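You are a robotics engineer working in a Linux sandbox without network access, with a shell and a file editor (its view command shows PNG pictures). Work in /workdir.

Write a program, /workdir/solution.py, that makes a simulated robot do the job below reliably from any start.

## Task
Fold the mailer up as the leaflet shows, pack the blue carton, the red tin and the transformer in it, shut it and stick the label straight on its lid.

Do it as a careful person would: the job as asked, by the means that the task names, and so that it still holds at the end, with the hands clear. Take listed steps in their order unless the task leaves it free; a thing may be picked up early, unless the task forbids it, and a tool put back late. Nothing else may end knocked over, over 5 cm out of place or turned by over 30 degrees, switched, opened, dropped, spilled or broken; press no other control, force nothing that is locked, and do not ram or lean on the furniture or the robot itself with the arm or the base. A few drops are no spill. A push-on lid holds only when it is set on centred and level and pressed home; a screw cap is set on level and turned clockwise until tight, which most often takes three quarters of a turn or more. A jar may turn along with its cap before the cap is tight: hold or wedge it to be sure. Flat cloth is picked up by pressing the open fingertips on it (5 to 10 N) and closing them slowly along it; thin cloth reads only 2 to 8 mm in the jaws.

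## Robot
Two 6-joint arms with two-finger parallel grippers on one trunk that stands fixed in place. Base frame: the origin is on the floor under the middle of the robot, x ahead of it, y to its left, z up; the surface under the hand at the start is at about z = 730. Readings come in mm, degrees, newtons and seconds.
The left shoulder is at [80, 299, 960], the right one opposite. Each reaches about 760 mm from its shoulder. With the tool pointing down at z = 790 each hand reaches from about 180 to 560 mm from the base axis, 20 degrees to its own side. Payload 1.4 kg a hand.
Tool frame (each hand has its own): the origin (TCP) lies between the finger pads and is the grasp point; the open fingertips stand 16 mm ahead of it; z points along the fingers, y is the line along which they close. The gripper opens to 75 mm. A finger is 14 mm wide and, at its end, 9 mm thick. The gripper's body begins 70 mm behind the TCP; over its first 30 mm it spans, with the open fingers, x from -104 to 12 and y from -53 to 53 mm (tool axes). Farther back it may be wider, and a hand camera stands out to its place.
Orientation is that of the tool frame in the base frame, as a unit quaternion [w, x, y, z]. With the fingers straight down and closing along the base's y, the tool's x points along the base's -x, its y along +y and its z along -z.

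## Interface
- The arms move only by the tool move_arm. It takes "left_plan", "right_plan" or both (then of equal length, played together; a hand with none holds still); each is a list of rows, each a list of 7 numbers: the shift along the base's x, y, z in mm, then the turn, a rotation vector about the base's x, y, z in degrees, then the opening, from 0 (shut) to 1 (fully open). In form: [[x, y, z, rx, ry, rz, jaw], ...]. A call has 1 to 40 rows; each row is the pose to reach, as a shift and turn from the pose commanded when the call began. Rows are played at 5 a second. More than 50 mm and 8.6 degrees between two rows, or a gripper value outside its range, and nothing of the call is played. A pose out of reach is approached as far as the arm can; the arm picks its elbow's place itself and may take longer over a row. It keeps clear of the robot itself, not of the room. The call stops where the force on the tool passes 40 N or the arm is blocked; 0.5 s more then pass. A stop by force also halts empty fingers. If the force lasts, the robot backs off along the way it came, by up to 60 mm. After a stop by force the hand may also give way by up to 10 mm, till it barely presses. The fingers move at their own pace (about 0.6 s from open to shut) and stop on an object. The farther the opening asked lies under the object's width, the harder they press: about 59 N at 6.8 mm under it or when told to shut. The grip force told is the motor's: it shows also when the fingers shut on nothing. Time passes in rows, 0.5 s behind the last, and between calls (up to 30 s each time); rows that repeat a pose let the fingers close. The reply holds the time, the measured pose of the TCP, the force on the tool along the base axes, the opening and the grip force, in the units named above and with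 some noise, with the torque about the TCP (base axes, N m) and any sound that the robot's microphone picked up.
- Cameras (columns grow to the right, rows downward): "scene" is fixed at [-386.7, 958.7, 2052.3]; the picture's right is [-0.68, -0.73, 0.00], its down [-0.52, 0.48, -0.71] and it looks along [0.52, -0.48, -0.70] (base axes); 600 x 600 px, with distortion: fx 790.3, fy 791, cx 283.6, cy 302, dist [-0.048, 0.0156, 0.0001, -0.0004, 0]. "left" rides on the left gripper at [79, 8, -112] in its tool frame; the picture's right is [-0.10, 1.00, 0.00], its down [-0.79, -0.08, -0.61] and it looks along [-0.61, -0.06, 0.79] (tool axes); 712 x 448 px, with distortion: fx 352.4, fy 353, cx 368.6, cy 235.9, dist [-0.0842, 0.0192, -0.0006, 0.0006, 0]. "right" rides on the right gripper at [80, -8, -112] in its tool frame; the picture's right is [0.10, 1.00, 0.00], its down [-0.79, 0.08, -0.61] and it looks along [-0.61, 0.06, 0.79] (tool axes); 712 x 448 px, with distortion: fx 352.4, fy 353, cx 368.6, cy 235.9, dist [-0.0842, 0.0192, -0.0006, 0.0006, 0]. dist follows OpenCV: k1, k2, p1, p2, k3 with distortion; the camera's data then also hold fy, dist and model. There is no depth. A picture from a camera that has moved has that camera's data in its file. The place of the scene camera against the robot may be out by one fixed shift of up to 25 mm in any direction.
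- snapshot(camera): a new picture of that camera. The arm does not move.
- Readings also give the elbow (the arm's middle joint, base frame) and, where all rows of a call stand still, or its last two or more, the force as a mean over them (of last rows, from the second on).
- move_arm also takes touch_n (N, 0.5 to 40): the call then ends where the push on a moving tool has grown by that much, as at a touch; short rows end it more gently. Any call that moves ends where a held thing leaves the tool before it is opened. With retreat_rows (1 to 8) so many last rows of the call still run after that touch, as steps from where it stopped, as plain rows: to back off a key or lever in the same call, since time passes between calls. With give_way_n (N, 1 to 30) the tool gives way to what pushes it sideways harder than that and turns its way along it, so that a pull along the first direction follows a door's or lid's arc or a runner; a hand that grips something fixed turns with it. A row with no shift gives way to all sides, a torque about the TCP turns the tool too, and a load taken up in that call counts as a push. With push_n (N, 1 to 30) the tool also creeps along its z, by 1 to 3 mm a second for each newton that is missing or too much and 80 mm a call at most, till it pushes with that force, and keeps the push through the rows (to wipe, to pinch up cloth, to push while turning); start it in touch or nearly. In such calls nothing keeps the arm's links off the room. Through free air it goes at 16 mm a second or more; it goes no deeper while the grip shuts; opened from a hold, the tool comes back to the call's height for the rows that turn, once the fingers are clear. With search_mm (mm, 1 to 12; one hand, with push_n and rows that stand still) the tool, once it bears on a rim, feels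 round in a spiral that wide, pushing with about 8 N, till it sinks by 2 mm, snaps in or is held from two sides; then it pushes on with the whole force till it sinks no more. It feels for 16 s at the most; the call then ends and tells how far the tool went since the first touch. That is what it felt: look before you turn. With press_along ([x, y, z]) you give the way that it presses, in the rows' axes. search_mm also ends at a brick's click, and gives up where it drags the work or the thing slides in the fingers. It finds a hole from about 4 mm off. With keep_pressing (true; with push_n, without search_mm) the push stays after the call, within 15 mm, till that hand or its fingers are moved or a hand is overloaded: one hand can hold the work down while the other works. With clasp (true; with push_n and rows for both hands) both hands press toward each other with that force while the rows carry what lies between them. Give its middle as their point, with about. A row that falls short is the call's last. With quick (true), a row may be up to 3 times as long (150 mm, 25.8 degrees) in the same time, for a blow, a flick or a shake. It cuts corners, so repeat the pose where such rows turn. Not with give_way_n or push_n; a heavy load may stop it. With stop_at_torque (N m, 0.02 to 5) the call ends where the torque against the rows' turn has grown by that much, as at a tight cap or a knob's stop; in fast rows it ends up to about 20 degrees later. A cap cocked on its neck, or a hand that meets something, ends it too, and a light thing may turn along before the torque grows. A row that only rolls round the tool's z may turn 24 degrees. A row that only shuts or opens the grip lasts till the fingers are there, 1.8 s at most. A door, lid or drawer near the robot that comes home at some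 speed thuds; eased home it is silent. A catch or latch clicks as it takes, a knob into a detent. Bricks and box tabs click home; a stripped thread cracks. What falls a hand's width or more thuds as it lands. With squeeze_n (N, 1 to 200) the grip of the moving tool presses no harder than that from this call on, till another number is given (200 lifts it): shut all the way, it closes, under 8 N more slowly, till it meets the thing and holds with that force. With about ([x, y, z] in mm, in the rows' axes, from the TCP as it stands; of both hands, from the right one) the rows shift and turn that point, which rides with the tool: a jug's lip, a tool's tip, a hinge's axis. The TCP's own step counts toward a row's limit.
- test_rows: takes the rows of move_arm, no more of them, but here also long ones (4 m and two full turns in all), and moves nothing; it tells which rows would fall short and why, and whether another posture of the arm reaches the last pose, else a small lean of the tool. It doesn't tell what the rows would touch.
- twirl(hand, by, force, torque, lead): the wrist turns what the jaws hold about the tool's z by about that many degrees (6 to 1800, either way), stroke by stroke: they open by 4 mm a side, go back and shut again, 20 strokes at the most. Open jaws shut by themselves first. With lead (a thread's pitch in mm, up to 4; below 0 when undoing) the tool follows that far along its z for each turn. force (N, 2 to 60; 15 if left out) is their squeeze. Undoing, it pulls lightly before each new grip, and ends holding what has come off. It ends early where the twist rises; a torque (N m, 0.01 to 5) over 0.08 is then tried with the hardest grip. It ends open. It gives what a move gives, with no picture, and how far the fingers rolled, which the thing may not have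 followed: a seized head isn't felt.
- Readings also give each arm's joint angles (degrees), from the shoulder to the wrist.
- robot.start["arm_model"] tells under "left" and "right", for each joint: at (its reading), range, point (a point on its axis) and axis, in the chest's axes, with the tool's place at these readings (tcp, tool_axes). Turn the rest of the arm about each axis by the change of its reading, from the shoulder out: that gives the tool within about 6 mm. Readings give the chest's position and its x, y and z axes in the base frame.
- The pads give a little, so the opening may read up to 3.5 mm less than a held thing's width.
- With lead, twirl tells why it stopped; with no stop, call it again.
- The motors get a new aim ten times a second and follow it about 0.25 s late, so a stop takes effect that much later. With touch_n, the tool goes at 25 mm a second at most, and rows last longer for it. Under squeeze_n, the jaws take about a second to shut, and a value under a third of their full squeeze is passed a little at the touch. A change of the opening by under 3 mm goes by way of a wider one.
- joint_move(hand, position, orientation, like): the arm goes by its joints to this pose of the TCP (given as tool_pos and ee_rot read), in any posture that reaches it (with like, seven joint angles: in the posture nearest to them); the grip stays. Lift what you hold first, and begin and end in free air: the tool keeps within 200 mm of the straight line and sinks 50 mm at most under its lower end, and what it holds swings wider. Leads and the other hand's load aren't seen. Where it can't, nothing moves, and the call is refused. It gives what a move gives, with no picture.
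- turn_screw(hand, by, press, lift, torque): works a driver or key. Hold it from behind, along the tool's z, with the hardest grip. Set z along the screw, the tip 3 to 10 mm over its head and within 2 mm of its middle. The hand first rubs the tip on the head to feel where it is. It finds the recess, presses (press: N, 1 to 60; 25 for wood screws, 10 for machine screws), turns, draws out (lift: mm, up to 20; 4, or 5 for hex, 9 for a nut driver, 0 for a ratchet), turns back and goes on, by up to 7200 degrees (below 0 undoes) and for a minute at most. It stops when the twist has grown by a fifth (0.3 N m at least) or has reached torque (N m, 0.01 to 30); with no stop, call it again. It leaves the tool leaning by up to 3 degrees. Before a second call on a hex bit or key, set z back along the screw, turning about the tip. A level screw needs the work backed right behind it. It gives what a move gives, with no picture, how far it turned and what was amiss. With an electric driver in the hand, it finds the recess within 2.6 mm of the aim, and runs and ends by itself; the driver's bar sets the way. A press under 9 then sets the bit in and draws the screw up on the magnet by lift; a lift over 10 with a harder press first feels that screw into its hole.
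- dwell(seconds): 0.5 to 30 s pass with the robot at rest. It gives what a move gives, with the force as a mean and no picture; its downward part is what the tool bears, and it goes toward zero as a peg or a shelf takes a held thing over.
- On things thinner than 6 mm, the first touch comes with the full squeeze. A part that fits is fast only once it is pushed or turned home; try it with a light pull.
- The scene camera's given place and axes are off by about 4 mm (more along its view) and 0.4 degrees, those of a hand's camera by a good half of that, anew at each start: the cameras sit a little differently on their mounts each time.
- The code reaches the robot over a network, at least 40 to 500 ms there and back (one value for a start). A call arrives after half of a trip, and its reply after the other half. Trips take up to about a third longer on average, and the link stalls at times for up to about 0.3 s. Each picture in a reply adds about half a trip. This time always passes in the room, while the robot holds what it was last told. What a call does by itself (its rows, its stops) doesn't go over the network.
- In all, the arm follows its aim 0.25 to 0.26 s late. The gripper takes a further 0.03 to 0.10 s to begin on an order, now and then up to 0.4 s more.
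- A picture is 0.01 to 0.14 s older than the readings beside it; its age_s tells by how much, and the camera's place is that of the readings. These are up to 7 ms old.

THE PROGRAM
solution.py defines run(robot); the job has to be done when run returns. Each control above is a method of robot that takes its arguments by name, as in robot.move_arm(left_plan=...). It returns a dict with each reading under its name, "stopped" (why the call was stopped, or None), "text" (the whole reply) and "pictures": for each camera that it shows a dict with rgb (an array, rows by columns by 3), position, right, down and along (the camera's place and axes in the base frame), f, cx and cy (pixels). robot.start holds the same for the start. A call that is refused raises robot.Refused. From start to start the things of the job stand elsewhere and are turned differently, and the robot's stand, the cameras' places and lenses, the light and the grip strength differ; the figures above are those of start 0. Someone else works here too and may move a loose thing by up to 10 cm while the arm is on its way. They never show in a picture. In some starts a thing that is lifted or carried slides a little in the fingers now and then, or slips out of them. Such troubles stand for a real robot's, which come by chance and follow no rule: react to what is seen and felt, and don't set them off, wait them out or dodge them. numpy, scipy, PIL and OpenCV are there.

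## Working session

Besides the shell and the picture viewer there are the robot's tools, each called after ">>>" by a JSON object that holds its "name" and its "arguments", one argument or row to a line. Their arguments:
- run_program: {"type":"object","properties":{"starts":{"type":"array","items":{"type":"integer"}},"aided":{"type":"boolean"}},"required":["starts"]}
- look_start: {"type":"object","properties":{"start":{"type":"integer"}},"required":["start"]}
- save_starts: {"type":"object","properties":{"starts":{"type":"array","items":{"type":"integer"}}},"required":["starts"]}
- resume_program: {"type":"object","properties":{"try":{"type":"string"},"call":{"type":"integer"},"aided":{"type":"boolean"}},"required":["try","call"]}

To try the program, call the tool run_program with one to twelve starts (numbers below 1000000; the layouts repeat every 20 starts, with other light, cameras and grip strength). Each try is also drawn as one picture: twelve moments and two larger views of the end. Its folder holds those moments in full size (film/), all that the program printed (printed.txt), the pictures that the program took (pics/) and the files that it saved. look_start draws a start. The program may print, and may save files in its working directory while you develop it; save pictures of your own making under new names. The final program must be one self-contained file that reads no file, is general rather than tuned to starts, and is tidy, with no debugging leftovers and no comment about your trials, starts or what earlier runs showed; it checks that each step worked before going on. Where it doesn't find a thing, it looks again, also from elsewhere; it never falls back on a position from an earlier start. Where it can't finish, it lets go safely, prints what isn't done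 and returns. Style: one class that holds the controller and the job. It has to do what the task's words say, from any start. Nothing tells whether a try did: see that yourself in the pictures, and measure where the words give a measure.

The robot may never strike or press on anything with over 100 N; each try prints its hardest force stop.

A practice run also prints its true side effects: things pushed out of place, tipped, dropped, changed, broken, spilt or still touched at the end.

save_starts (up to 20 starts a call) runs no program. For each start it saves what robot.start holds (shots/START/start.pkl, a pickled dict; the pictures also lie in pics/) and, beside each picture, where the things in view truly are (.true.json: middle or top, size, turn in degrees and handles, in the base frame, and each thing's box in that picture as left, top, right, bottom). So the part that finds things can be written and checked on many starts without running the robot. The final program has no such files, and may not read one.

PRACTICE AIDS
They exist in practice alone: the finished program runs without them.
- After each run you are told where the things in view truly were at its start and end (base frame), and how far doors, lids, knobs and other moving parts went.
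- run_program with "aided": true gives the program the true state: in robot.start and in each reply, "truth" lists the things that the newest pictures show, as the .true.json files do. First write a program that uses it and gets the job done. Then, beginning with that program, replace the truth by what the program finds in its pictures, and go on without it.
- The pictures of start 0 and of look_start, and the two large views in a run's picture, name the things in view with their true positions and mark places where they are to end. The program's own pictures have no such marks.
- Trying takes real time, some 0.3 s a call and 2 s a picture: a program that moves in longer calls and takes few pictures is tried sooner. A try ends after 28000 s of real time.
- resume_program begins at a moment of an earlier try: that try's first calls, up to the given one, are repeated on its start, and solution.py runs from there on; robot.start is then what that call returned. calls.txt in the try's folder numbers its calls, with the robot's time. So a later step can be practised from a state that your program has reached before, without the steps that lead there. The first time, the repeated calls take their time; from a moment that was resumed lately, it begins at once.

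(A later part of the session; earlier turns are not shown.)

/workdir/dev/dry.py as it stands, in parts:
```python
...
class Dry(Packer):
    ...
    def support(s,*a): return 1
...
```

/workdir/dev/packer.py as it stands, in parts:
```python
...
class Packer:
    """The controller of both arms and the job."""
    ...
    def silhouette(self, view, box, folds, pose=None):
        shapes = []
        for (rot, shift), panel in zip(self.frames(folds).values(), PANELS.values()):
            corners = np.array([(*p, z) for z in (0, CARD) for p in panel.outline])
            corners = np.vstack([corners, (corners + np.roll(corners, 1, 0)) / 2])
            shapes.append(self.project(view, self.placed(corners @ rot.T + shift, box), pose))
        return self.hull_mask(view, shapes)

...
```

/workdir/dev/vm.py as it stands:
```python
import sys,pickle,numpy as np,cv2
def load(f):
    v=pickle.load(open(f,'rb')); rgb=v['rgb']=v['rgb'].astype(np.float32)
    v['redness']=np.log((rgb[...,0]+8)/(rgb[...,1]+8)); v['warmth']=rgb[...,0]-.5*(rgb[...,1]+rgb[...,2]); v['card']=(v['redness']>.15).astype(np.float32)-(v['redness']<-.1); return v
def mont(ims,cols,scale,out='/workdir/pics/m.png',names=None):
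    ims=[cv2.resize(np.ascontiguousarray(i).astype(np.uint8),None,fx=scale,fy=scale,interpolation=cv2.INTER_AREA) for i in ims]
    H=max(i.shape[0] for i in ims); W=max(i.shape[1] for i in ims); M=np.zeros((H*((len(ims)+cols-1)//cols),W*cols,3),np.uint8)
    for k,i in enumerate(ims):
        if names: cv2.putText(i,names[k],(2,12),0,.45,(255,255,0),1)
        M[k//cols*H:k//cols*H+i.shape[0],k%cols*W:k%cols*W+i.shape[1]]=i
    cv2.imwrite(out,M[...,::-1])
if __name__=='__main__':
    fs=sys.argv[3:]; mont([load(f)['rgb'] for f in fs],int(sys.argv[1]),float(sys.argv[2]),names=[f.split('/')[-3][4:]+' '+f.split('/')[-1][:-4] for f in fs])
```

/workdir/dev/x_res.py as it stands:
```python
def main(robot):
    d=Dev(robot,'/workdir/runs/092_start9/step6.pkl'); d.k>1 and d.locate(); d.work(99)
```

>>> {"name": "resume_program", "arguments": {
  "try": "092_start9",
  "call": 185,
  "aided": true
}}

```text
start 9: the program ran to its end; ended at 685 s after 108 calls; force stops 0; side effects: none; picture: runs/095_start9/film.png
truly, at the start (base frame, mm): mailer middle [324.0, 65.0, 742.0], turned -90.0 degrees; blue carton middle [545.0, 303.0, 752.0], turned 91.0 degrees; mailer inside top [328.0, 65.0, 744.0], turned -90.0 degrees; red tin middle [370.0, 329.0, 751.0], turned -144.0 degrees; transformer middle [545.0, 369.0, 752.0], turned 177.0 degrees; label middle [492.0, -210.0, 816.0], turned -90.0 degrees; mailer right front ear middle [237.0, -51.0, 742.0], turned to -0.0 degrees (shut 90.0, open 0.0); mailer right outer wall middle [324.0, -58.0, 742.0], turned to 0.0 degrees (shut 90.0, open 0.0); mailer right wall top middle [324.0, -90.0, 742.0], turned to -0.0 degrees (shut 90.0, open 0.0); mailer right inner wall middle [324.0, -122.0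, 742.0], turned to -0.0 degrees (shut 90.0, open 0.0); mailer left inner wall middle [324.0, 252.0, 742.0], turned to -0.0 degrees (shut 90.0, open 0.0); mailer front wall middle [236.0, 65.0, 742.0], turned to 0.0 degrees (shut 90.0, open 0.0); mailer left wall top middle [324.0, 220.0, 742.0], turned to -0.0 degrees (shut 90.0, open 0.0); mailer right back ear middle [411.0, -51.0, 742.0], turned to 0.0 degrees (shut 90.0, open 0.0); mailer left outer wall middle [324.0, 187.0, 742.0], turned to 0.0 degrees (shut 90.0, open 0.0); packing board middle [394.0, 65.0, 735.0], turned -90.0 degrees
truly, at the end (base frame, mm): mailer middle [354.0, 62.0, 742.0], turned -89.0 degrees; label middle [492.0, -210.0, 816.0], turned -90.0 degrees; mailer right wall top middle [356.0, -28.0, 800.0], turned to 92.2 degrees (shut 90.0, open 0.0); mailer left wall top middle [352.0, 152.0, 800.0], turned to 92.9 degrees (shut 90.0, open 0.0); mailer right outer wall middle [356.0, -31.0, 772.0], turned to 89.5 degrees (shut 90.0, open 0.0); mailer left outer wall middle [352.0, 156.0, 772.0], turned to 89.5 degrees (shut 90.0, open 0.0); mailer right lid wing middle [356.0, -20.0, 777.0], turned to 88.9 degrees (shut 90.0, open 0.0); mailer right inner wall middle [356.0, -24.0, 772.0], turned to 87.1 degrees (shut 90.0, open 0.0); mailer left lid wing middle [352.0, 144.0, 777.0], turned to 89.9 degrees (shut 90.0, open 0.0); mailer left inner wall middle [352.0, 148.0, 772.0], turned to 86.4 degrees (shut 90.0, open 0.0); label feeder middle [530.0, -210.0, 778.0], turned -90.0 degrees; mailer lid middle [354.0, 62.0, 798.0], turned to 91.0 degrees (shut 90.0, open 0.0); mailer front wall middle [293.0, 61.0, 771.0], turned to 86.2 degrees (shut 90.0, open 0.0); packing board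 middle [394.0, 65.0, 735.0], turned -90.0 degrees; cable reeler crank middle [506.0, 680.0, 1042.0], turned to 0.0 degrees (shut 0.0, open 360.0)
truly, parts that move: mailer right front ear turns from 90 (shut) to 0 (open) degrees: -0 at the start, -0 to 89.5 on the way, 89.5 at the end; mailer right outer wall turns from 90 (shut) to 0 (open) degrees: 0 at the start, 0 to 89.5 on the way, 89.5 at the end; mailer right wall top turns from 90 (shut) to 0 (open) degrees: -0 at the start, -0 to 93.7 on the way, 92.2 at the end; mailer right inner wall turns from 90 (shut) to 0 (open) degrees: -0 at the start, -0 to 87.1 on the way, 87.1 at the end; mailer left inner wall turns from 90 (shut) to 0 (open) degrees: -0 at the start, -0 to 86.4 on the way, 86.4 at the end; mailer front wall turns from 90 (shut) to 0 (open) degrees: 0 at the start, 0 to 86.4 on the way, 86.2 at the end; mailer left wall top turns from 90 (shut) to 0 (open) degrees: -0 at the start, -0 to 93.5 on the way, 92.9 at the end; mailer right back ear turns from 90 (shut) to 0 (open) degrees: 0 at the start, 0 to 89.5 on the way, 89.5 at the end
```

```bash
cd /workdir; cut -c1-190 runs/095_start9/log.txt | grep -v "look left$\|look right$"
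```

```text
#186 locate:3 M(350,60,742) y2 t0 tR=92.5 iR=86.8 l e(-1,-1,1) F(1,-0,-1) w74.7 r e(-1,1,0) F(-1,-0,0) w74.5
  located [355.4  59.5   2.2] err [ 0.4 -0.1  0.6] n 384 
== step 6 packing the goods call 188 clock 475 real 9
#189 pack_goods:1 B=85.9 r e(-0,-1,0) F(2,-1,1) w74.5
#190 pack_goods:3 l e(-0,0,0) F(-4,-0,-1) w74.7
#192 find_good:7 l e(-0,-3,0) F(-4,-1,-1) w74.7
  fit tran [212.6 302.8   8.7] [-1.8  5.7  4.5] q 0.62 err [ 6.3  1.5 -2.3] 1
#194 find_good:7 l e(0,-2,1) F(3,1,-0) w74.7
  fit red  [ 32.6 268.    6.5] [12.3  0.2  2.4] q 0.72 err [ 2.8 -0.  -3.5] -27
#196 find_good:7 l e(-2,-1,1) F(-4,0,-1) w74.7
  fit blue [208.9 234.4   9.2] [91.2  1.  -4.5] q 0.70 err [ 5.2 -0.9 -1.8] 0
  grasp h1 p36 r4 #0
#198 pick:14 l e(1,0,3) F(3,1,-0) w74.7
  fit blue [206.2 234.1  14.5] [ 89.2  -1.4 -11.7] q 0.72 err [ 2.5 -1.3  3.5] -2
  grasp h0 p36 r5 #0
#200 pick:20 l e(0,-0,2) F(4,-1,-1) w74.7
#201 pick:21 l e(-0,1,-1) F(0,-0,1) w74.7
#202 pick:23 l e(1,0,1) F(-0,0,1) w74.7
#203 pick:25 l e(0,1,-0) F(-2,0,2) w54.8
#204 pick:30 blue(545,302,828 y91 t0) l e(-0,-0,3) F(-1,-1,-3) w54.8
  travel #3 r13
#205 stow:13 blue(365,95,846 y93 t12) l e(1,-1,1) F(-1,2,-1) w54.8
#206 stow:16 blue(365,96,818 y94 t12) l e(3,-1,1) F(-1,-0,1) w54.8
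#207 stow:16 blue(367,95,819 y94 t12) l e(2,-1,1) F(-2,2,0) w54.8
#208 stow:17 blue(371,95,761 y94 t12) l e(-0,-1,-1) F(-1,0,3) w54.8
#209 stow:18 blue(377,93,758 y94 t7) l e(-4,1,-3) F(-4,0,7) w54.5
#210 stow:19 M(345,64,742) y-1 t0 blue(373,96,755 y91 t0) l e(-2,-1,3) F(1,1,-2) w61.6
#211 find_good:7 l e(-1,-0,0) F(-3,1,-1) w74.7
  fit blue [29.2 34.7  9.3] [91.8  0.9 -5.7] q 0.72 err [ 5.3 -0.3 -4.7] 1
  grasp h-2 p41 r5 #0
#213 pick:14 l e(-1,-1,1) F(-0,-0,-0) w66.6
  fit red  [ 32.7 268.2   5.1] [ 6.2 -1.9  1.1] q 0.52 err [ 2.9  0.2 -4.9] -33
  grasp h51 p35 r4 #40
#215 pick:20 l e(-1,1,0) F(-3,0,-0) w66.6
#216 pick:21 l e(0,0,0) F(-1,0,1) w66.6
#217 pick:23 l e(1,-1,-1) F(-3,-1,9) w66.6
#218 pick:25 l e(2,-2,-1) F(-2,-1,6) w48.3
#219 pick:30 red (370,329,829 y-141 t0) l e(0,0,1) F(-0,0,-2) w48.3
  travel #3 r6
#220 stow:13 red (371,25,853 y170 t8) l e(2,-0,1) F(-2,4,-1) w48.3
#221 stow:16 red (372,25,826 y170 t8) l e(1,-1,0) F(-0,0,1) w48.3
#222 stow:16 red (372,25,824 y170 t8) l e(2,-2,2) F(-0,0,-0) w48.3
#223 stow:16 l e(2,-1,2) F(-1,1,-0) w48.3
#224 stow:17 M(345,64,745) y-1 t2 blue(373,95,759 y91 t2) red (375,21,773 y170 t8) l e(1,1,-4) F(-4,2,9) w48.3
#225 stow:18 M(346,62,758) y-1 t10 tR=93.7 blue(374,91,776 y91 t10) red (377,11,769 y169 t8) l e(1,10,-6) F(-7,2,16) w48.2
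#226 stow:19 M(346,59,742) y0 t0 tR=92.8 blue(374,97,755 y88 t0) red (378,17,754 y170 t0) l e(-0,0,3) F(-1,1,-1) w55.2
#227 find_good:7 l e(-0,-0,-0) F(-3,2,-1) w75.1
  fit red  [ 30.9 -43.8   8.1] [ 5.2 -1.8  6.6] q 0.35 err [ 4.9  0.4 -4.9] 15
  grasp h-1 p14 r6 #0
  travel #2 r28
#229 pick:14 l e(-1,1,-2) F(0,-0,1) w50.8
  fit tran [211.1 303.   10.5] [ -4.3  -1.7 -10.6] q 0.68 err [ 4.8  1.7 -0.5] -1
  grasp h-4 p14 r10 #0
#231 pick:20 l e(-0,0,1) F(4,0,-0) w50.8
#232 pick:21 l e(0,-1,-1) F(-1,-1,1) w50.8
#233 pick:21 l e(0,-1,-1) F(-3,-0,1) w50.8
#234 pick:23 l e(-0,0,-0) F(-3,-1,2) w50.8
#235 pick:25 l e(-1,0,1) F(0,-0,0) w33.5
#236 pick:30 tran(541,360,830 y177 t1) l e(3,-0,3) F(0,-1,-3) w33.5
  travel #3 r11
#237 stow:13 tran(317,30,851 y-177 t11) l e(0,-1,0) F(-2,2,-1) w33.5
#238 stow:16 tran(317,30,825 y-177 t11) l e(1,-2,-1) F(1,-0,-1) w33.5
#239 stow:16 tran(318,29,823 y-177 t11) l e(2,-2,-1) F(-2,2,-2) w33.5
#240 stow:17 tran(321,27,764 y-177 t11) l e(0,0,-2) F(-0,0,0) w33.5
#241 stow:18 tran(322,27,759 y-177 t11) l e(1,-1,-2) F(-3,3,6) w33.5
#242 stow:19 tran(321,27,755 y-177 t0) l e(-1,-0,2) F(1,-1,-1) w40.6
  travel #1 r9
#243 find_good:7 l e(-2,1,1) F(-2,2,1) w74.9
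  fit tran [-29.9 -35.8   8. ] [ 3.3  0.7 -2. ] q 0.69 err [ 0.9 -4.  -6. ] 0
#245 pack_goods:10 l e(-1,0,2) F(-2,-1,-1) w74.9
#246 locate:3 l e(-2,0,1) F(-1,0,-0) w74.9 r e(1,1,-0) F(-2,-1,0) w74.5
  located [350.9  59.3  -0.4] err [-0.1  0.7  0. ] n 380 lid -1 flap 0
== step 7 the lid's wings call 249 clock 602 real 191
#250 fold_wings:20 l e(-1,-0,1) F(-0,0,1) w44.8 r e(1,-0,1) F(2,1,1) w45.0
#251 fold_wings:21 M(348,60,742) y-1 t0 lid=4.8 wL=0.3 wR=-0.9 blue(376,97,755 y87 t0) red (380,18,754 y169 t0) tran(323,28,755 y-178 t0) l e(1,1,2) F(0,0,2) w1.8 r e(1,0,2) F(-3,0,2) w2.1
#252 fold_wings:23 M(348,60,744) y-1 t2 lid=2.9 wL=83.4 wR=82 blue(375,97,757 y87 t2) red (380,18,757 y169 t2) tran(323,28,756 y-178 t2) l e(3,-0,1) F(-2,3,0) w1.8 r e(2,0,1) F(-2,-3,-1) w2.
#253 fold_wings:24 M(348,60,742) y0 t0 wL=43.8 wR=42.9 blue(375,98,755 y88 t0) red (380,19,754 y170 t0) tran(323,28,755 y-177 t0) l e(-1,-1,-0) F(1,-0,-2) w22.3 r e(-0,-1,-0) F(1,1,-0) w22.8
#254 fold_wings:25 lid=1.3 wL=50.8 wR=48.5 l e(1,-1,-0) F(2,0,0) w42.3 r e(2,-0,-2) F(-4,-2,2) w42.1
#255 fold_wings:26 M(347,61,742) y0 t0 lid=3.5 wL=120 wR=113 l e(0,4,-2) F(0,3,2) w42.3 r e(1,-4,-4) F(-2,-3,-0) w42.1
#256 fold_wings:27 M(346,62,742) y-1 t0 flap=1.3 wL=159 wR=156 l e(0,2,-1) F(2,1,1) w16.7 r e(2,-1,-1) F(-2,-4,1) w16.5
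#257 fold_wings:28
#258 fold_wings:29 M(347,62,742) y-1 t0 wL=90 wR=88.2 l e(-0,-0,2) F(-3,-1,-0) w70.0 r e(-0,0,2) F(0,1,-2) w69.6
#259 locate:3 l e(-2,1,0) F(-0,-0,-0) w75.1 r e(-1,-1,1) F(0,0,-1) w74.5
  located [351.4  62.3  -0.9] err [-0.7  0.7  0.4] n 367 lid -2 flap 0
  support 0.62 against {'left wing': 45}
  support 0.72 against {'right wing': 45}
== step 8 the tuck flap call 262 clock 631 real 244
#263 crease_flap:11 B=85 lid=1.1 r e(0,-1,-2) F(-0,-1,1) w44.2
#264 crease_flap:12 lid=0.1 flap=3.9 r e(1,-1,-0) F(-1,-0,1) w1.9
#265 crease_flap:14 M(349,62,742) y0 t0 flap=76.3 red (380,20,754 y171 t0) r e(3,-1,4) F(-1,-1,2) w1.9
#266 crease_flap:15 lid=2.3 flap=74.6 r e(2,0,6) F(-0,0,5) w60.7
#267 crease_flap:16 lid=1.3 flap=99.2 r e(-3,-1,-6) F(-1,1,4) w60.8
#268 crease_flap:20 flap=107 r e(-1,-0,-3) F(-1,1,5) w60.8
#269 crease_flap:21 lid=2.7 flap=110
#270 crease_flap:22 lid=1.4 flap=62.6 r e(-2,-0,-2) F(2,2,-1) w60.1
#271 locate:3 l e(-0,1,0) F(0,0,0) w75.1 r e(-0,-0,-0) F(-1,0,-1) w75.2
  located [353.6  62.5  -0. ] err [-0.4  0.9  0.4] n 367 lid -1 flap 68
== step 9 shutting the lid call 274 clock 654 real 290
#275 shut_lid:20 r e(1,-1,-3) F(-0,-0,1) w64.1
#276 shut_lid:21 lid=10 flap=96.4 r e(-2,1,2) F(1,0,4) w64.2
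#277 shut_lid:23 M(349,62,743) y0 t0 B=86.8 flap=112 r e(1,0,2) F(-0,0,-0) w32.5
   ! #278 stopped in row 6 (right hand): the held thing left the tool
#279 shut_lid:24 M(349,62,742) y0 t0 B=91.3 lid=61.2 flap=108 r e(4,-0,4) F(-1,-1,5) w32.4
   ! #280 stopped in row 5 (right hand): the held thing left the tool
#281 shut_lid:25 M(354,62,742) y1 t0 lid=73 flap=106 blue(379,101,755 y89 t0) red (385,21,754 y172 t0) tran(328,29,755 y-175 t0) r e(1,1,2) F(-2,-0,3) w32.0
#282 shut_lid:26 lid=74.8 flap=98.7 r e(-3,2,2) F(0,1,-0) w60.3
#283 shut_lid:27 lid=91 flap=88.5 r e(-3,4,5) F(-1,1,8) w62.3
#284 shut_lid:28
#285 shut_lid:29 r e(-2,1,2) F(2,1,-2) w62.3
#286 locate:3 l e(1,0,0) F(-0,-0,1) w75.1 r e(0,2,0) F(-1,-0,-1) w75.0
  located [358.8  62.2   1. ] err [-0.3  0.7  0.4] n 472 front 86 lid 85
FAILED Failed('the lid did not stay shut') check:868 < shut_lid:1308 < work:1639 < main:1650 < run:1643
real 352 s
```

```bash
cd /workdir; cat > /tmp/t6.py <<'E'
import sys,glob; sys.path.insert(0,'/workdir/dev')
from dry import *
import vm,cv2
d=Dry(9); V=[vm.load('/workdir/runs/095_start9/views/%s.pkl'%k) for k in('287_left','288_right')]
d.box=np.array([358.8,62.2,1]); d.folds=dict(V[0]['folds'],front=86); ims=[]
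for l in (86,84,82,78,70): print(l,Packer.support(d,V,{'lid':90},{'lid':l}))
for v in V:
    im=np.ascontiguousarray(v['rgb'].astype(np.uint8))
    for l,c in((90,(255,0,0)),(82,(0,255,255))):
        m=d.silhouette(v,d.box,{**d.folds,'lid':l}); im[(m>0)&(cv2.erode(m,np.ones((3,3),np.uint8))==0)]=c
    ims.append(im)
ims+=[vm.load('/workdir/runs/095_start9/views/%s.pkl'%k)['rgb'] for k in('228_left','244_left')]
vm.mont(ims,2,1)
E
python3 /tmp/t6.py
```

```text
Traceback (most recent call last):
  File "/tmp/t6.py", line 4, in <module>
    d=Dry(9); V=[vm.load('/workdir/runs/095_start9/views/%s.pkl'%k) for k in('287_left','288_right')]
                 ~~~~~~~^^^^^^^^^^^^^^^^^^^^^^^^^^^^^^^^^^^^^^^^^^^
  File "/workdir/dev/vm.py", line 3, in load
    v=pickle.load(open(f,'rb')); rgb=v['rgb']=v['rgb'].astype(np.float32)
                  ~~~~^^^^^^^^
FileNotFoundError: [Errno 2] No such file or directory: '/workdir/runs/095_start9/views/287_left.pkl'
```

View /workdir/pics/m.png

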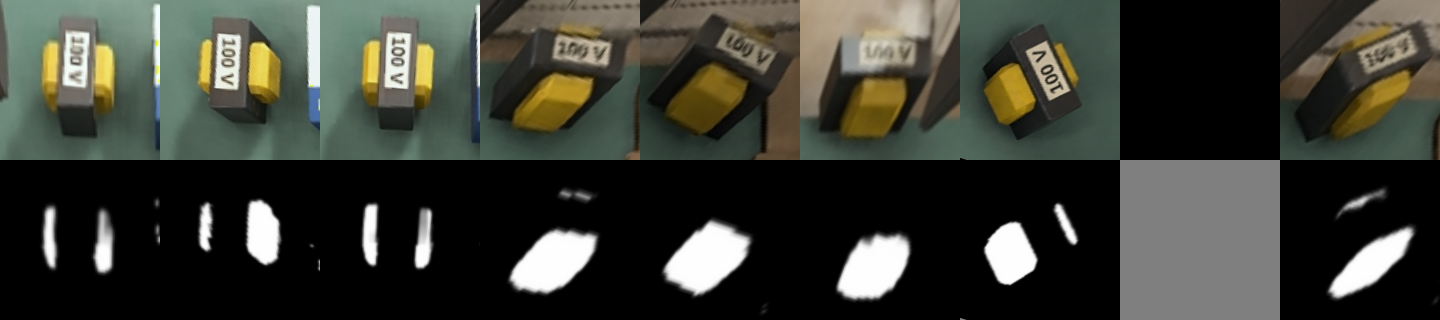

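```bash
cd /workdir; ls; wc -l src/*; cat dev/mk.sh; cat dev/res.sh; cat dev/x_all.py; ls runs | tail -20
```

```text
__pycache__
dev
pics
runs
shots
solution.py
src
start0
   82 src/a_head.py
  397 src/b_core.py
  384 src/c_vision.py
  446 src/d_fold.py
  226 src/e_pack.py
 1535 total
#!/bin/bash
# mk.sh [experiment files]: builds solution.py from src/ (+ dev wrapper when files are given)
cd /workdir; cat src/[a-e]_*.py > dev/packer.py
if [ $# -gt 0 ]; then cat dev/packer.py dev/wrap.py "$@" > solution.py; else cp dev/packer.py solution.py; fi; python3 -m py_compile solution.py
#!/bin/bash
# res.sh RUN K [LAST]: build a resume program
cd /workdir; printf "def main(robot):\n    d=Dev(robot,'/workdir/runs/$1/step$2.pkl'); d.k>1 and d.locate(); d.work(${3:-99})\n" > dev/x_res.py; dev/mk.sh dev/x_res.py
python3 -c "import pickle; print('call',pickle.load(open('runs/$1/step$2.pkl','rb'))['ncalls'])"
def main(robot):
    Dev(robot).work()
089_start6
089_start9
090_start0
090_start13
090_start3
090_start5
090_start6
090_start9
091_start0
091_start13
091_start6
092_start0
092_start13
092_start3
092_start5
092_start6
092_start9
093_start9
094_start9
095_start9
```

```bash
cd /workdir; cat src/a_head.py src/b_core.py
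```

```text
"""Folds a roll-end mailer, packs three goods in it, shuts it and sticks the label on its lid.

Lengths are in mm, angles in degrees, forces in N. The mailer's frame has its origin under the middle
of the floor panel, x toward the lid and y to the left. A fold angle is 0 where the card lies flat.
"""
import re
from collections import namedtuple
from itertools import product

import cv2
import numpy as np
from scipy.optimize import least_squares
from scipy.spatial.transform import Rotation

Waypoint = namedtuple("Waypoint", "pos rot jaw push", defaults=[np.zeros(3)])
Panel = namedtuple("Panel", "parent pivot axis outline")
Part = namedtuple("Part", "colour layer corners")
Good = namedtuple("Good", "parts half_size slot pitches offset")
Grasp = namedtuple("Grasp", "frame pitch width jaw height")

HANDS = ("left", "right")
SIDE = {"left": 1, "right": -1}
OTHER = {"left": "right", "right": "left"}
JOINTS = [0, 1, 3, 4, 5, 6]
STIFFNESS = np.array([290, 300, 320, 16, 15.5, 9])
DOWN = np.diag([-1.0, 1.0, -1.0])
WIDE = 75.0
TIP = 16.0
FINGERTIPS = np.array([[5.3, -39.5, 15.2], [5.3, 39.5, 15.2]])
# Spheres (x, y, z, radius) in the tool's frame: one finger, counted from its pad, and the rest of the hand.
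FINGER = np.array([(3, 4, 12, 4), (-3, 4, 12, 4), (1, 6, -6, 6), (-16, 6, -6, 6), (-3, 9, -30, 9), (-40, 9, -32, 9), (-75, 11, -55, 11)])
HAND = np.array([*product((-84, -46, -8), (-33, 0, 33), [-86], [25]), (-44, 0, -125, 34), (-44, 0, -166, 34),
                 (50, 0, -112, 12), (88, 0, -127, 20)])
WRIST = np.array([-44, 0, -166])

BOARD_Z = 741.0
CARD = 2.6
NEAREST = 340.0
EAR = [(62, 90), (115.5, 90), (113.5, 120), (99.5, 146), (66, 146), (62, 142)]
WING = [(119, 82), (226.2, 82), (208.1, 131.8), (168, 131.8), (151.3, 122.6), (137.3, 112.6), (128.2, 103.9), (122, 94)]
PANELS = {
    "floor": Panel(None, None, None, [(-59, -93), (59, -93), (59, 93), (-59, 93)]),
    "front": Panel("floor", (-59, 0), (0, 1, 0), [(-117.5, -90), (-59, -90), (-59, 90), (-117.5, 90)]),
    "back": Panel("floor", (59, 0), (0, -1, 0), [(59, -90), (117.5, -90), (117.5, 90), (59, 90)]),
    "lid": Panel("back", (117.5, 0), (0, -1, 0), [(117.5, -82), (232, -82), (232, 82), (117.5, 82)]),
    "flap": Panel("lid", (232, 0), (0, -1, 0), [
        (232, -78), (265, -78), (274, -75), (281, -69), (284, -60), (284, 60), (281, 69), (274, 75), (265, 78), (232, 78)]),
    **{f"{hand} {name}": Panel(parent.format(hand), (0, side * outline[0][1]), (side, 0, 0), np.multiply(outline, [1, side]))
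       for hand, side in SIDE.items() for name, parent, outline in (
           ("front ear", "front", np.multiply(EAR, [-1, 1])),
           ("back ear", "back", EAR),
           ("wing", "lid", WING),
           ("outer", "floor", [(-60.5, 93), (60.5, 93), (60.5, 151.5), (-60.5, 151.5)]),
           ("top", "{} outer", [(-56.7, 151.5), (56.7, 151.5), (56.4, 158.5), (-56.4, 158.5)]),
           ("inner", "{} top", [(-56.4, 158.5), (56.4, 158.5), (53.7, 215.6), (-53.7, 215.6)]))}}

# For each ear: the jaws' opening at first, and the tool's pitch, lean and yaw at -8, 40, 90 and 150 degrees of its sweep.
EAR_SWEEP = {
    "right back ear": (70, ((20, -60, 68), (2, -60, 60), (-19, -50, 82), (-24, -48, 90))),
    "right front ear": (34, ((-16, -48, 86), (-18, -52, 90), (-3, -52, 80), (5, -52, 76))),
    "left back ear": (50, ((12, 21, 84), (15, 27, 86), (-10, 32, 82), (-30, 35, 70))),
    "left front ear": (34, ((-17, 32, 76), (-20, 33, 82), (-10, 35, 86), (1, 36, 87)))}

# What stands around the flat mailer, as boxes with a margin: board, side bench, label feeder and the leaning leaflet.
FURNITURE = [((-500, -400, -50), (600, 400, -3)), ((-500, 379, 83), (330, 900, 128)), ((-500, 402, -50), (330, 900, 90)),
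             ((-400, 435, 0), (310, 900, 150)), ((-400, 480, 0), (310, 900, 450)), ((140, -341, 0), (272, -209, 80)),
             *(((295 + 0.7 * z, -335, -11), (560, 150, z + 20)) for z in range(0, 241, 30))]
SHELF = (-500, -900, 780), (178, 900, 885)

# Each good: its looks, half its size, its place in the mailer, the tool's pitches there, and how far behind its middle it is held.
GOODS = {
    "blue carton": Good([Part("blue", 0, list(product((-28, 28), (-28, 28), (-11, 11)))),
                         Part("grey", 1, list(product((-27, 27), (-27, 11), [11])))], (28, 28, 11), (24, 34), (36, 45), 8),
    "red tin": Good([Part("red", 0, [(25 * np.cos(a), 25 * np.sin(a), z) for a in np.arange(0, 6.28, 0.26) for z in (4, 10)])],
                    (25, 25, 10), (27, -36), (41, 47), 0),
    "transformer": Good([Part("yellow", 0, list(product((-13, 13), (8, 16.5), (-8, 8)))),
                         Part("yellow", 0, list(product((-13, 13), (-16.5, -8), (-8, 8)))),
                         Part("grey", 0, list(product((-22, 22), (-8, 8), (-11, 11))))], (22, 17, 11), (-26, -30), (14, 17), 0)}
GRIP = np.array([0, 0, 13.0])
LABEL = [Part("white", 0, list(product((-45, 45), (-35, 35), [0])))]
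LABEL_AT = (2, -18)


class Packer:
    """The controller of both arms and the job."""

    class Failed(Exception):
        """A step of the job could not be done."""

    def __init__(self, robot):
        self.robot = robot
        self.state = robot.start
        self.chest = np.array(robot.start["chest position"], float)
        self.model = {h: self.read_model(robot.start["arm_model"][h]) for h in HANDS}
        self.error = {h: np.zeros(21) for h in HANDS}
        self.command = {h: self.read_pose(h) for h in HANDS}
        self.jaw = dict.fromkeys(HANDS, WIDE)
        self.goal = dict.fromkeys(HANDS)
        self.drifted = False
        self.clicked = False
        self.balance = {h: self.white_balance(robot.start["pictures"][h]["rgb"]) for h in HANDS} | {"scene": np.ones(3)}
        self.goods = {}
        self.marks = self.outline_marks()
        self.box = np.zeros(3)
        self.home = np.zeros(3)
        self.folds = dict.fromkeys(PANELS, 0.0)

    # ---- geometry

    @staticmethod
    def sin(angle):
        return np.sin(np.radians(angle))

    @staticmethod
    def cos(angle):
        return np.cos(np.radians(angle))

    @staticmethod
    def unit(v):
        v = np.asarray(v, float)
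        return v / (np.linalg.norm(v, axis=-1, keepdims=True) + 1e-12)

    @staticmethod
    def about(axis, radians):
        x, y, z = axis
        k = np.array([[0, -z, y], [z, 0, -x], [-y, x, 0]])
        return np.eye(3) + np.sin(radians) * k + (1 - np.cos(radians)) * k @ k

    def turn(self, x=0.0, y=0.0, z=0.0):
        return self.about(self.unit([x, y, z]), np.radians(np.linalg.norm([x, y, z])))

    @staticmethod
    def turn_between(a, b):
        """The rotation vector that takes orientation a to b."""
        return Rotation.from_matrix(b @ a.T).as_rotvec(degrees=True)

    def tilt(self, pitch, lean, yaw):
        """The tool pointing down, turned by yaw, then its rear end leant toward +y and pitched toward +x."""
        return self.turn(y=pitch) @ self.turn(x=-lean) @ self.turn(z=yaw) @ DOWN

    def blend(self, start, end, share):
        return self.turn(*(np.clip(share, 0, 1) * self.turn_between(start, end))) @ start

    # ---- the mailer's shape

    def frames(self, folds):
        """Each panel's turn and shift in the mailer's frame."""
        frames = {"floor": (np.eye(3), np.zeros(3))}
        for name, panel in PANELS.items():
            if panel.parent:
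                rot, shift = frames[panel.parent]
                fold = self.about(panel.axis, np.radians(folds.get(name, 0)))
                pivot = np.array([*panel.pivot, CARD / 2])
                frames[name] = rot @ fold, rot @ (pivot - fold @ pivot) + shift
        return frames

    def on(self, panel, folds, point, lying="floor"):
        """Where a point of the flat blank is at these folds, with one panel lying on the board."""
        frames = self.frames(folds)
        (rot, shift), (base, origin) = frames[panel], frames[lying]
        return (rot @ point + shift - origin) @ base

    def normal(self, panel, folds):
        """The direction in which a panel folds on."""
        return self.frames(folds)[panel][0][:, 2]

    def placed(self, points, box=None):
        """Points of the mailer's frame in the room."""
        x, y, yaw = self.box if box is None else box
        return np.asarray(points, float) @ self.turn(z=yaw).T + [x, y, BOARD_Z]

    def local(self, points):
        """Points of the room in the mailer's frame."""
        return (points - self.placed([0, 0, 0])) @ self.turn(z=self.box[2])

    # ---- the arms' kinematics

    def read_model(self, model):
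        return dict(
            at=np.radians(model["at"])[JOINTS], range=np.radians(model["range"])[JOINTS],
            point=np.array(model["point"])[JOINTS] + self.chest,
            axis=self.unit(np.array(model["axis"])[JOINTS]), tcp=np.array(model["tcp"]) + self.chest,
            axes=Rotation.from_matrix(np.array(model["tool_axes"]).T).as_matrix())

    def read_pose(self, hand):
        w, x, y, z = self.state[hand + "_ee_rot"]
        return np.array(self.state[hand + "_tool_pos"], float), Rotation.from_quat([x, y, z, w]).as_matrix()

    def chain(self, hand, q):
        """The tool's pose and each joint's point and axis at these angles."""
        model = self.model[hand]
        rot, shift, points, axes = np.eye(3), np.zeros(3), [], []
        for point, axis, angle in zip(model["point"], model["axis"], q - model["at"]):
            point, axis = rot @ point + shift, rot @ axis
            step = self.about(axis, angle)
            rot, shift = step @ rot, step @ (shift - point) + point
            points.append(point)
            axes.append(axis)
        return rot @ model["tcp"] + shift, rot @ model["axes"], np.array(points), np.array(axes)

    def limits(self, hand, margin):
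        return self.model[hand]["range"] + np.radians([margin, -margin])

    def solve(self, hand, pos, rot, q, offset=0.0, margin=0.0):
        """Joint angles for a pose, searched from q, and what is left of the error."""
        limits = self.limits(hand, margin)
        for _ in range(60):
            p, r, points, axes = self.chain(hand, q + offset)
            miss = np.r_[pos - p, np.radians(self.turn_between(r, rot)) * 200]
            if np.linalg.norm(miss) < 0.03:
                break
            jac = np.vstack([np.cross(axes, p - points).T, 200 * axes.T])
            free = ~(((q <= limits[:, 0]) & (jac.T @ miss < 0)) | ((q >= limits[:, 1]) & (jac.T @ miss > 0)))
            jac = jac * free
            step = np.linalg.solve(jac.T @ jac + 25 * np.eye(6), jac.T @ miss)
            q = np.clip(q + step * 0.3 / max(0.3, np.abs(step).max()), limits[:, 0], limits[:, 1])
        return q, np.linalg.norm(miss)

    def joints(self, hand):
        q = np.radians(self.state[hand + "_joint angles"])[JOINTS]
        return self.solve(hand, *self.read_pose(hand), q)[0]

    def true_pose(self, hand, q, error=None):
        """Where the tool really is at these joint readings.

        The error holds the joints' offsets, the shift and lean of the arm's base, the shift and turn
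        of the camera on its mount, and the shift of the fingertips."""
        error = self.error[hand] if error is None else error
        pos, rot = self.chain(hand, q + np.radians(error[:6]))[:2]
        base, lean = self.model[hand]["point"][0], self.turn(*error[9:12])
        return lean @ (pos + rot @ error[18:21] - base) + base + error[6:9], lean @ rot

    def true_joints(self, hand, pos, rot, q):
        """The joint readings at which the tool really has this pose, and the miss."""
        error = self.error[hand]
        base, lean = self.model[hand]["point"][0], self.turn(*error[9:12])
        pos = lean.T @ (pos - rot @ error[18:21] - base - error[6:9]) + base
        return self.solve(hand, pos, lean.T @ rot, q, np.radians(error[:6]), margin=1.5)

    def pose(self, hand):
        return self.true_pose(hand, self.joints(hand))

    def aim(self, hand):
        """The true pose that the hand is now commanded to."""
        return self.true_pose(hand, self.solve(hand, *self.command[hand], self.joints(hand))[0])

    def fingertip(self, hand, on_tool=(0, 0, TIP)):
        """Where a point of the tool is, in the mailer's frame."""
        pos, rot = self.pose(hand)
        return self.local(pos + rot @ on_tool)

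    def posture(self, hand, pos, rot):
        """The joint readings for a pose and how far they stay from their ends; below zero where it is out of reach."""
        q, miss = self.true_joints(hand, pos, rot, self.model[hand]["at"])
        limits = self.model[hand]["range"]
        return q, np.degrees(np.r_[q - limits[:, 0], limits[:, 1] - q, q[2] - np.radians(21)]).min() if miss < 0.5 else -5 - miss

    def width(self, hand):
        return self.state[hand + "_width"]

    # ---- motion

    def at(self, point, rot, jaw=0.0, on_tool=(0, 0, TIP), push=(0, 0, 0)):
        """The waypoint that puts a point of the tool at a point of the mailer's frame, pushing as told."""
        yaw = self.turn(z=self.box[2])
        return Waypoint(self.placed(point) - yaw @ rot @ on_tool, yaw @ rot, jaw, yaw @ push)

    @staticmethod
    def moved(waypoint, shift=(0, 0, 0), back=0.0):
        """The waypoint shifted in the room and drawn back along the fingers."""
        return waypoint._replace(pos=waypoint.pos + shift - back * waypoint.rot[:, 2])

    def go(self, hand, path, **options):
        self.move({hand: path}, **options)

    def both(self, path_of, **options):
        self.move({hand: path_of(hand) for hand in HANDS}, **options)

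    def move(self, paths, step=35.0, hold=0, **options):
        """Takes one hand or both through lists of waypoints, and then holds still for some rows."""
        last = {h: self.goal[h] or Waypoint(*self.aim(h), self.jaw[h]) for h in paths}
        joints = {h: self.joints(h) for h in paths}
        rows = []
        for k in range(max(map(len, paths.values()))):
            goal = {h: Waypoint(*path[min(k, len(path) - 1)]) for h, path in paths.items()}
            swings = {h: self.swing(h, last[h], goal[h], joints[h]) for h in paths}
            count = int(np.ceil(max(max(
                np.linalg.norm(goal[h].pos - last[h].pos) / step, swings[h][0] / 7,
                np.linalg.norm(goal[h].push - last[h].push) / 4, 0.5) for h in paths)))
            for share in np.arange(1, count + 1) / count:
                row = {}
                for h in paths:
                    pos = last[h].pos + share * (goal[h].pos - last[h].pos)
                    push = last[h].push + share * (goal[h].push - last[h].push)
                    joints[h], miss = self.true_joints(h, pos, swings[h][1](share), joints[h])
                    if miss > 40:
                        raise self.Failed(f"the {h} hand cannot reach {np.round(pos)}")
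                    row[h] = Waypoint(*self.chain(h, self.braced(h, joints[h], push))[:2], goal[h].jaw)
                rows.append(row)
            last = goal
        self.goal.update(last)
        self.play(rows + rows[-1:] * hold, **options)

    def swing(self, hand, start, goal, q):
        """How far the tool turns between two waypoints, and its orientation on the way.

        A wide turn follows the joints, so that the wrist takes the way round that it can."""
        turn = np.linalg.norm(self.turn_between(start.rot, goal.rot))
        if turn < 60:
            return turn, lambda share: self.blend(start.rot, goal.rot, share)
        end = self.posture(hand, goal.pos, goal.rot)[0]

        def between(share):
            return self.true_pose(hand, q + share * (end - q))[1] if share < 1 else goal.rot

        return 10 * max(np.linalg.norm(self.turn_between(between(k / 10), between((k + 1) / 10)))
                        for k in range(10)), between

    def braced(self, hand, q, push):
        """The joint command under which the soft joints stay at q while the fingertips push."""
        pos, rot, points, axes = self.chain(hand, q)
        q = q + np.cross(axes, pos + TIP * rot[:, 2] - points) @ push / 1000 / STIFFNESS
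        return np.clip(q, *self.limits(hand, 1.0).T)

    def spaced(self, rows):
        """The rows, with more between them where a step would be longer than the robot takes."""
        last, spaced = {h: Waypoint(*self.command[h], 0) for h in HANDS}, []
        for row in rows:
            count = int(max(max(np.linalg.norm(w.pos - last[h].pos) / 48,
                                np.linalg.norm(self.turn_between(last[h].rot, w.rot)) / 8.4) for h, w in row.items())) + 1
            spaced += [{h: Waypoint(last[h].pos + share * (w.pos - last[h].pos), self.blend(last[h].rot, w.rot, share), w.jaw)
                        for h, w in row.items()} for share in np.arange(1, count + 1) / count]
            last.update(row)
        return spaced

    def play(self, rows, **options):
        """Plays rows of commanded poses, and goes on where card leaving the jaws or a slight shortfall cuts a call."""
        cuts = 0
        while rows:
            rows = self.spaced(rows)
            part = rows[:40]
            self.state = self.robot.move_arm(**options, **{
                h + "_plan": [[float(v) for v in (*(row[h].pos - self.command[h][0]),
                                                  *self.turn_between(self.command[h][1], row[h].rot), row[h].jaw / WIDE)]
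                              for row in part] for h in part[0]})
            text, stopped = self.state["text"], self.state["stopped"]
            self.clicked |= "click" in text
            short = re.search(r"short by ([\d.]+) mm", text)
            if not stopped and not short:
                for h, last in part[-1].items():
                    self.command[h], self.jaw[h] = last[:2], last.jaw
                rows = rows[40:]
                continue
            named = re.search(r"row (\d+)", text)
            cut = min(int(named[1]), len(part)) - 1 if named else len(part) - 1
            for h, last in part[cut].items():
                self.command[h], self.jaw[h] = last[:2], last.jaw
            reset = [h for h in HANDS if stopped or f"{h} hand out of reach" in text]
            rows = [{**{h: Waypoint(*self.command[h], self.jaw[h]) for h in reset}, **row} for row in rows[cut:]]
            self.command.update({h: self.read_pose(h) for h in reset})
            self.drifted, cuts = True, cuts + 1
            if cuts > 8 or not ("left the tool" in (stopped or "") or short and float(short[1]) < 15):
                self.goal = dict.fromkeys(HANDS)
                raise self.Failed(stopped or "a pose was out of reach")
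            rows = rows[1:] if short else rows

    def wait(self, seconds):
        self.state = self.robot.dwell(seconds=seconds)
        self.clicked |= "click" in self.state["text"]

    def resync(self):
        """After a stop, tells the robot anew which poses its free hands are commanded to."""
        for hand in HANDS * self.drifted:
            pos, rot = self.command[hand]
            try:
                self.state = self.robot.joint_move(
                    hand=hand, position=pos.tolist(), orientation=np.roll(Rotation.from_matrix(rot).as_quat(), 1).tolist(),
                    like=self.state[hand + "_joint angles"])
            except self.robot.Refused:
                return
        self.drifted = False

    def settle(self, hand, goal, tolerance=0.6, tries=3):
        """Goes to a waypoint in free air, takes out what the soft joints leave of the way, and tells how much."""
        self.go(hand, [goal], hold=1)
        for _ in range(tries):
            now, aim = self.pose(hand), self.aim(hand)
            if np.linalg.norm(goal.pos - now[0]) < tolerance:
                break
            self.go(hand, [(aim[0] + 0.8 * (goal.pos - now[0]), aim[1], goal.jaw)], hold=1)
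        return self.aim(hand)[0] - goal.pos

    def here(self, hand, jaw=None):
        return Waypoint(*self.pose(hand), self.jaw[hand] if jaw is None else jaw)

    def parked(self, hand):
        return Waypoint(np.array([270.0, SIDE[hand] * 330 + 30, 1000.0]), DOWN, self.jaw[hand])

    def via(self, hand, rot, jaw=0.0):
        """The way to a new orientation: a wide turn is made upright and well beside the mailer."""
        def upright(r):
            return self.about(self.unit(np.cross(r[:, 2], [0, 0, -1])), np.arccos(np.clip(-r[2, 2], -1, 1))) @ r

        now, then = upright(self.aim(hand)[1]), upright(rot)
        if np.linalg.norm(self.turn_between(now, then)) < 50:
            return []
        beside = self.placed([0, SIDE[hand] * 245, 165])
        return [Waypoint(beside, now, jaw), Waypoint(beside, then, jaw)]

    def reach(self, hand, path, **options):
        self.go(hand, self.via(hand, path[0].rot, path[0].jaw) + path, **options)

    # ---- keeping clear

    def obstacles(self, but=None):
        """The furniture, the mailer's panels and the goods as boxes: orientations, middles and half sizes."""
        boxes = [(self.turn(z=self.home[2]), self.placed(np.add(low, high) / 2, self.home), np.subtract(high, low) / 2)
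                 for low, high in FURNITURE]
        boxes.append((np.eye(3), np.mean(SHELF, 0), np.ptp(SHELF, 0) / 2))
        for name, (rot, shift) in self.frames(self.folds).items():
            low, high = np.min(PANELS[name].outline, 0), np.max(PANELS[name].outline, 0)
            boxes.append((self.turn(z=self.box[2]) @ rot, self.placed(rot @ [*(low + high) / 2, CARD / 2] + shift),
                          [*(high - low) / 2, 0 if name == "floor" else CARD]))
        boxes += [(self.attitude(pose), pose[:3], GOODS[name].half_size) for name, pose in self.goods.items() if name != but]
        return [np.array(column) for column in zip(*boxes)]

    @staticmethod
    def gap(spheres, boxes):
        rots, middles, halves = boxes
        out = np.abs(np.einsum("sbi,bij->sbj", spheres[:, None, :3] - middles, rots)) - halves
        return np.min(np.linalg.norm(np.maximum(out, 0), axis=2) + np.minimum(out.max(2), 0) - spheres[:, 3:])

    def room(self, hand, waypoint, boxes, load=0.0):
        """The least of the hand's distance to the boxes and of what its joints have left."""
        pos, rot, jaw = waypoint[:3]
        own = np.vstack([*((FINGER + [0, jaw / 2, 0, 0]) * [1, side, 1, 1] for side in (1, -1)), HAND, [*GRIP, load]])
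        room = self.gap(np.c_[own[:, :3] @ rot.T + pos, own[:, 3]], boxes)
        if room < -8:
            return room - 50
        q, slack = self.posture(hand, pos, rot)
        tcp, axes, points, _ = self.chain(hand, q + np.radians(self.error[hand][:6]))
        motor = pos + rot @ WRIST + np.outer([1.2, 2], points[4] - tcp - axes @ WRIST)
        return min(room, self.gap(np.c_[motor, [36, 36]], boxes), slack + 1)

    @staticmethod
    def best(choices, room_of, enough=4.0):
        """The first choice with enough room, or else the roomiest."""
        tried = []
        for choice in choices:
            tried.append((room_of(choice), choice))
            if tried[-1][0] >= enough:
                break
        return max(tried, key=lambda pair: pair[0])

    def travel(self, hand, goal, holding=None, **options):
        """Goes to a waypoint by the first of a few ways that is clear: straight, round the mailer's side, or over the top."""
        start, boxes = Waypoint(*self.aim(hand), goal.jaw), self.obstacles(holding)

        def aside(waypoint):
            x, y, z = self.local(waypoint.pos)
            return waypoint._replace(pos=self.placed([x, SIDE[hand] * max(SIDE[hand] * y, 250), max(z, 120)]))

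        def above(waypoint, z):
            return self.moved(waypoint, [0, 0, max(0, BOARD_Z + z - waypoint.pos[2])])

        def room_of(way):
            rooms = [99]
            for a, b in zip([start] + way, way):
                turn, between = self.swing(hand, a, b, self.posture(hand, a.pos, a.rot)[0])
                count = int(max(np.linalg.norm(b.pos - a.pos) / 30, turn / 12)) + 1
                rooms += [self.room(hand, (a.pos + k / count * (b.pos - a.pos), between(k / count), goal.jaw), boxes, 34)
                          for k in range(1, count + 1)]
            return min(rooms[:-1])

        middle = Waypoint((start.pos + goal.pos) / 2, self.blend(start.rot, goal.rot, 0.5), goal.jaw)
        ways = [[], [aside(middle)], [aside(start)], [aside(goal)], [aside(start), aside(goal)],
                *([above(start, z), above(goal, z)] for z in (170, 220, 280))]
        self.go(hand, self.best((way + [goal] for way in ways), room_of)[1], **options)
```

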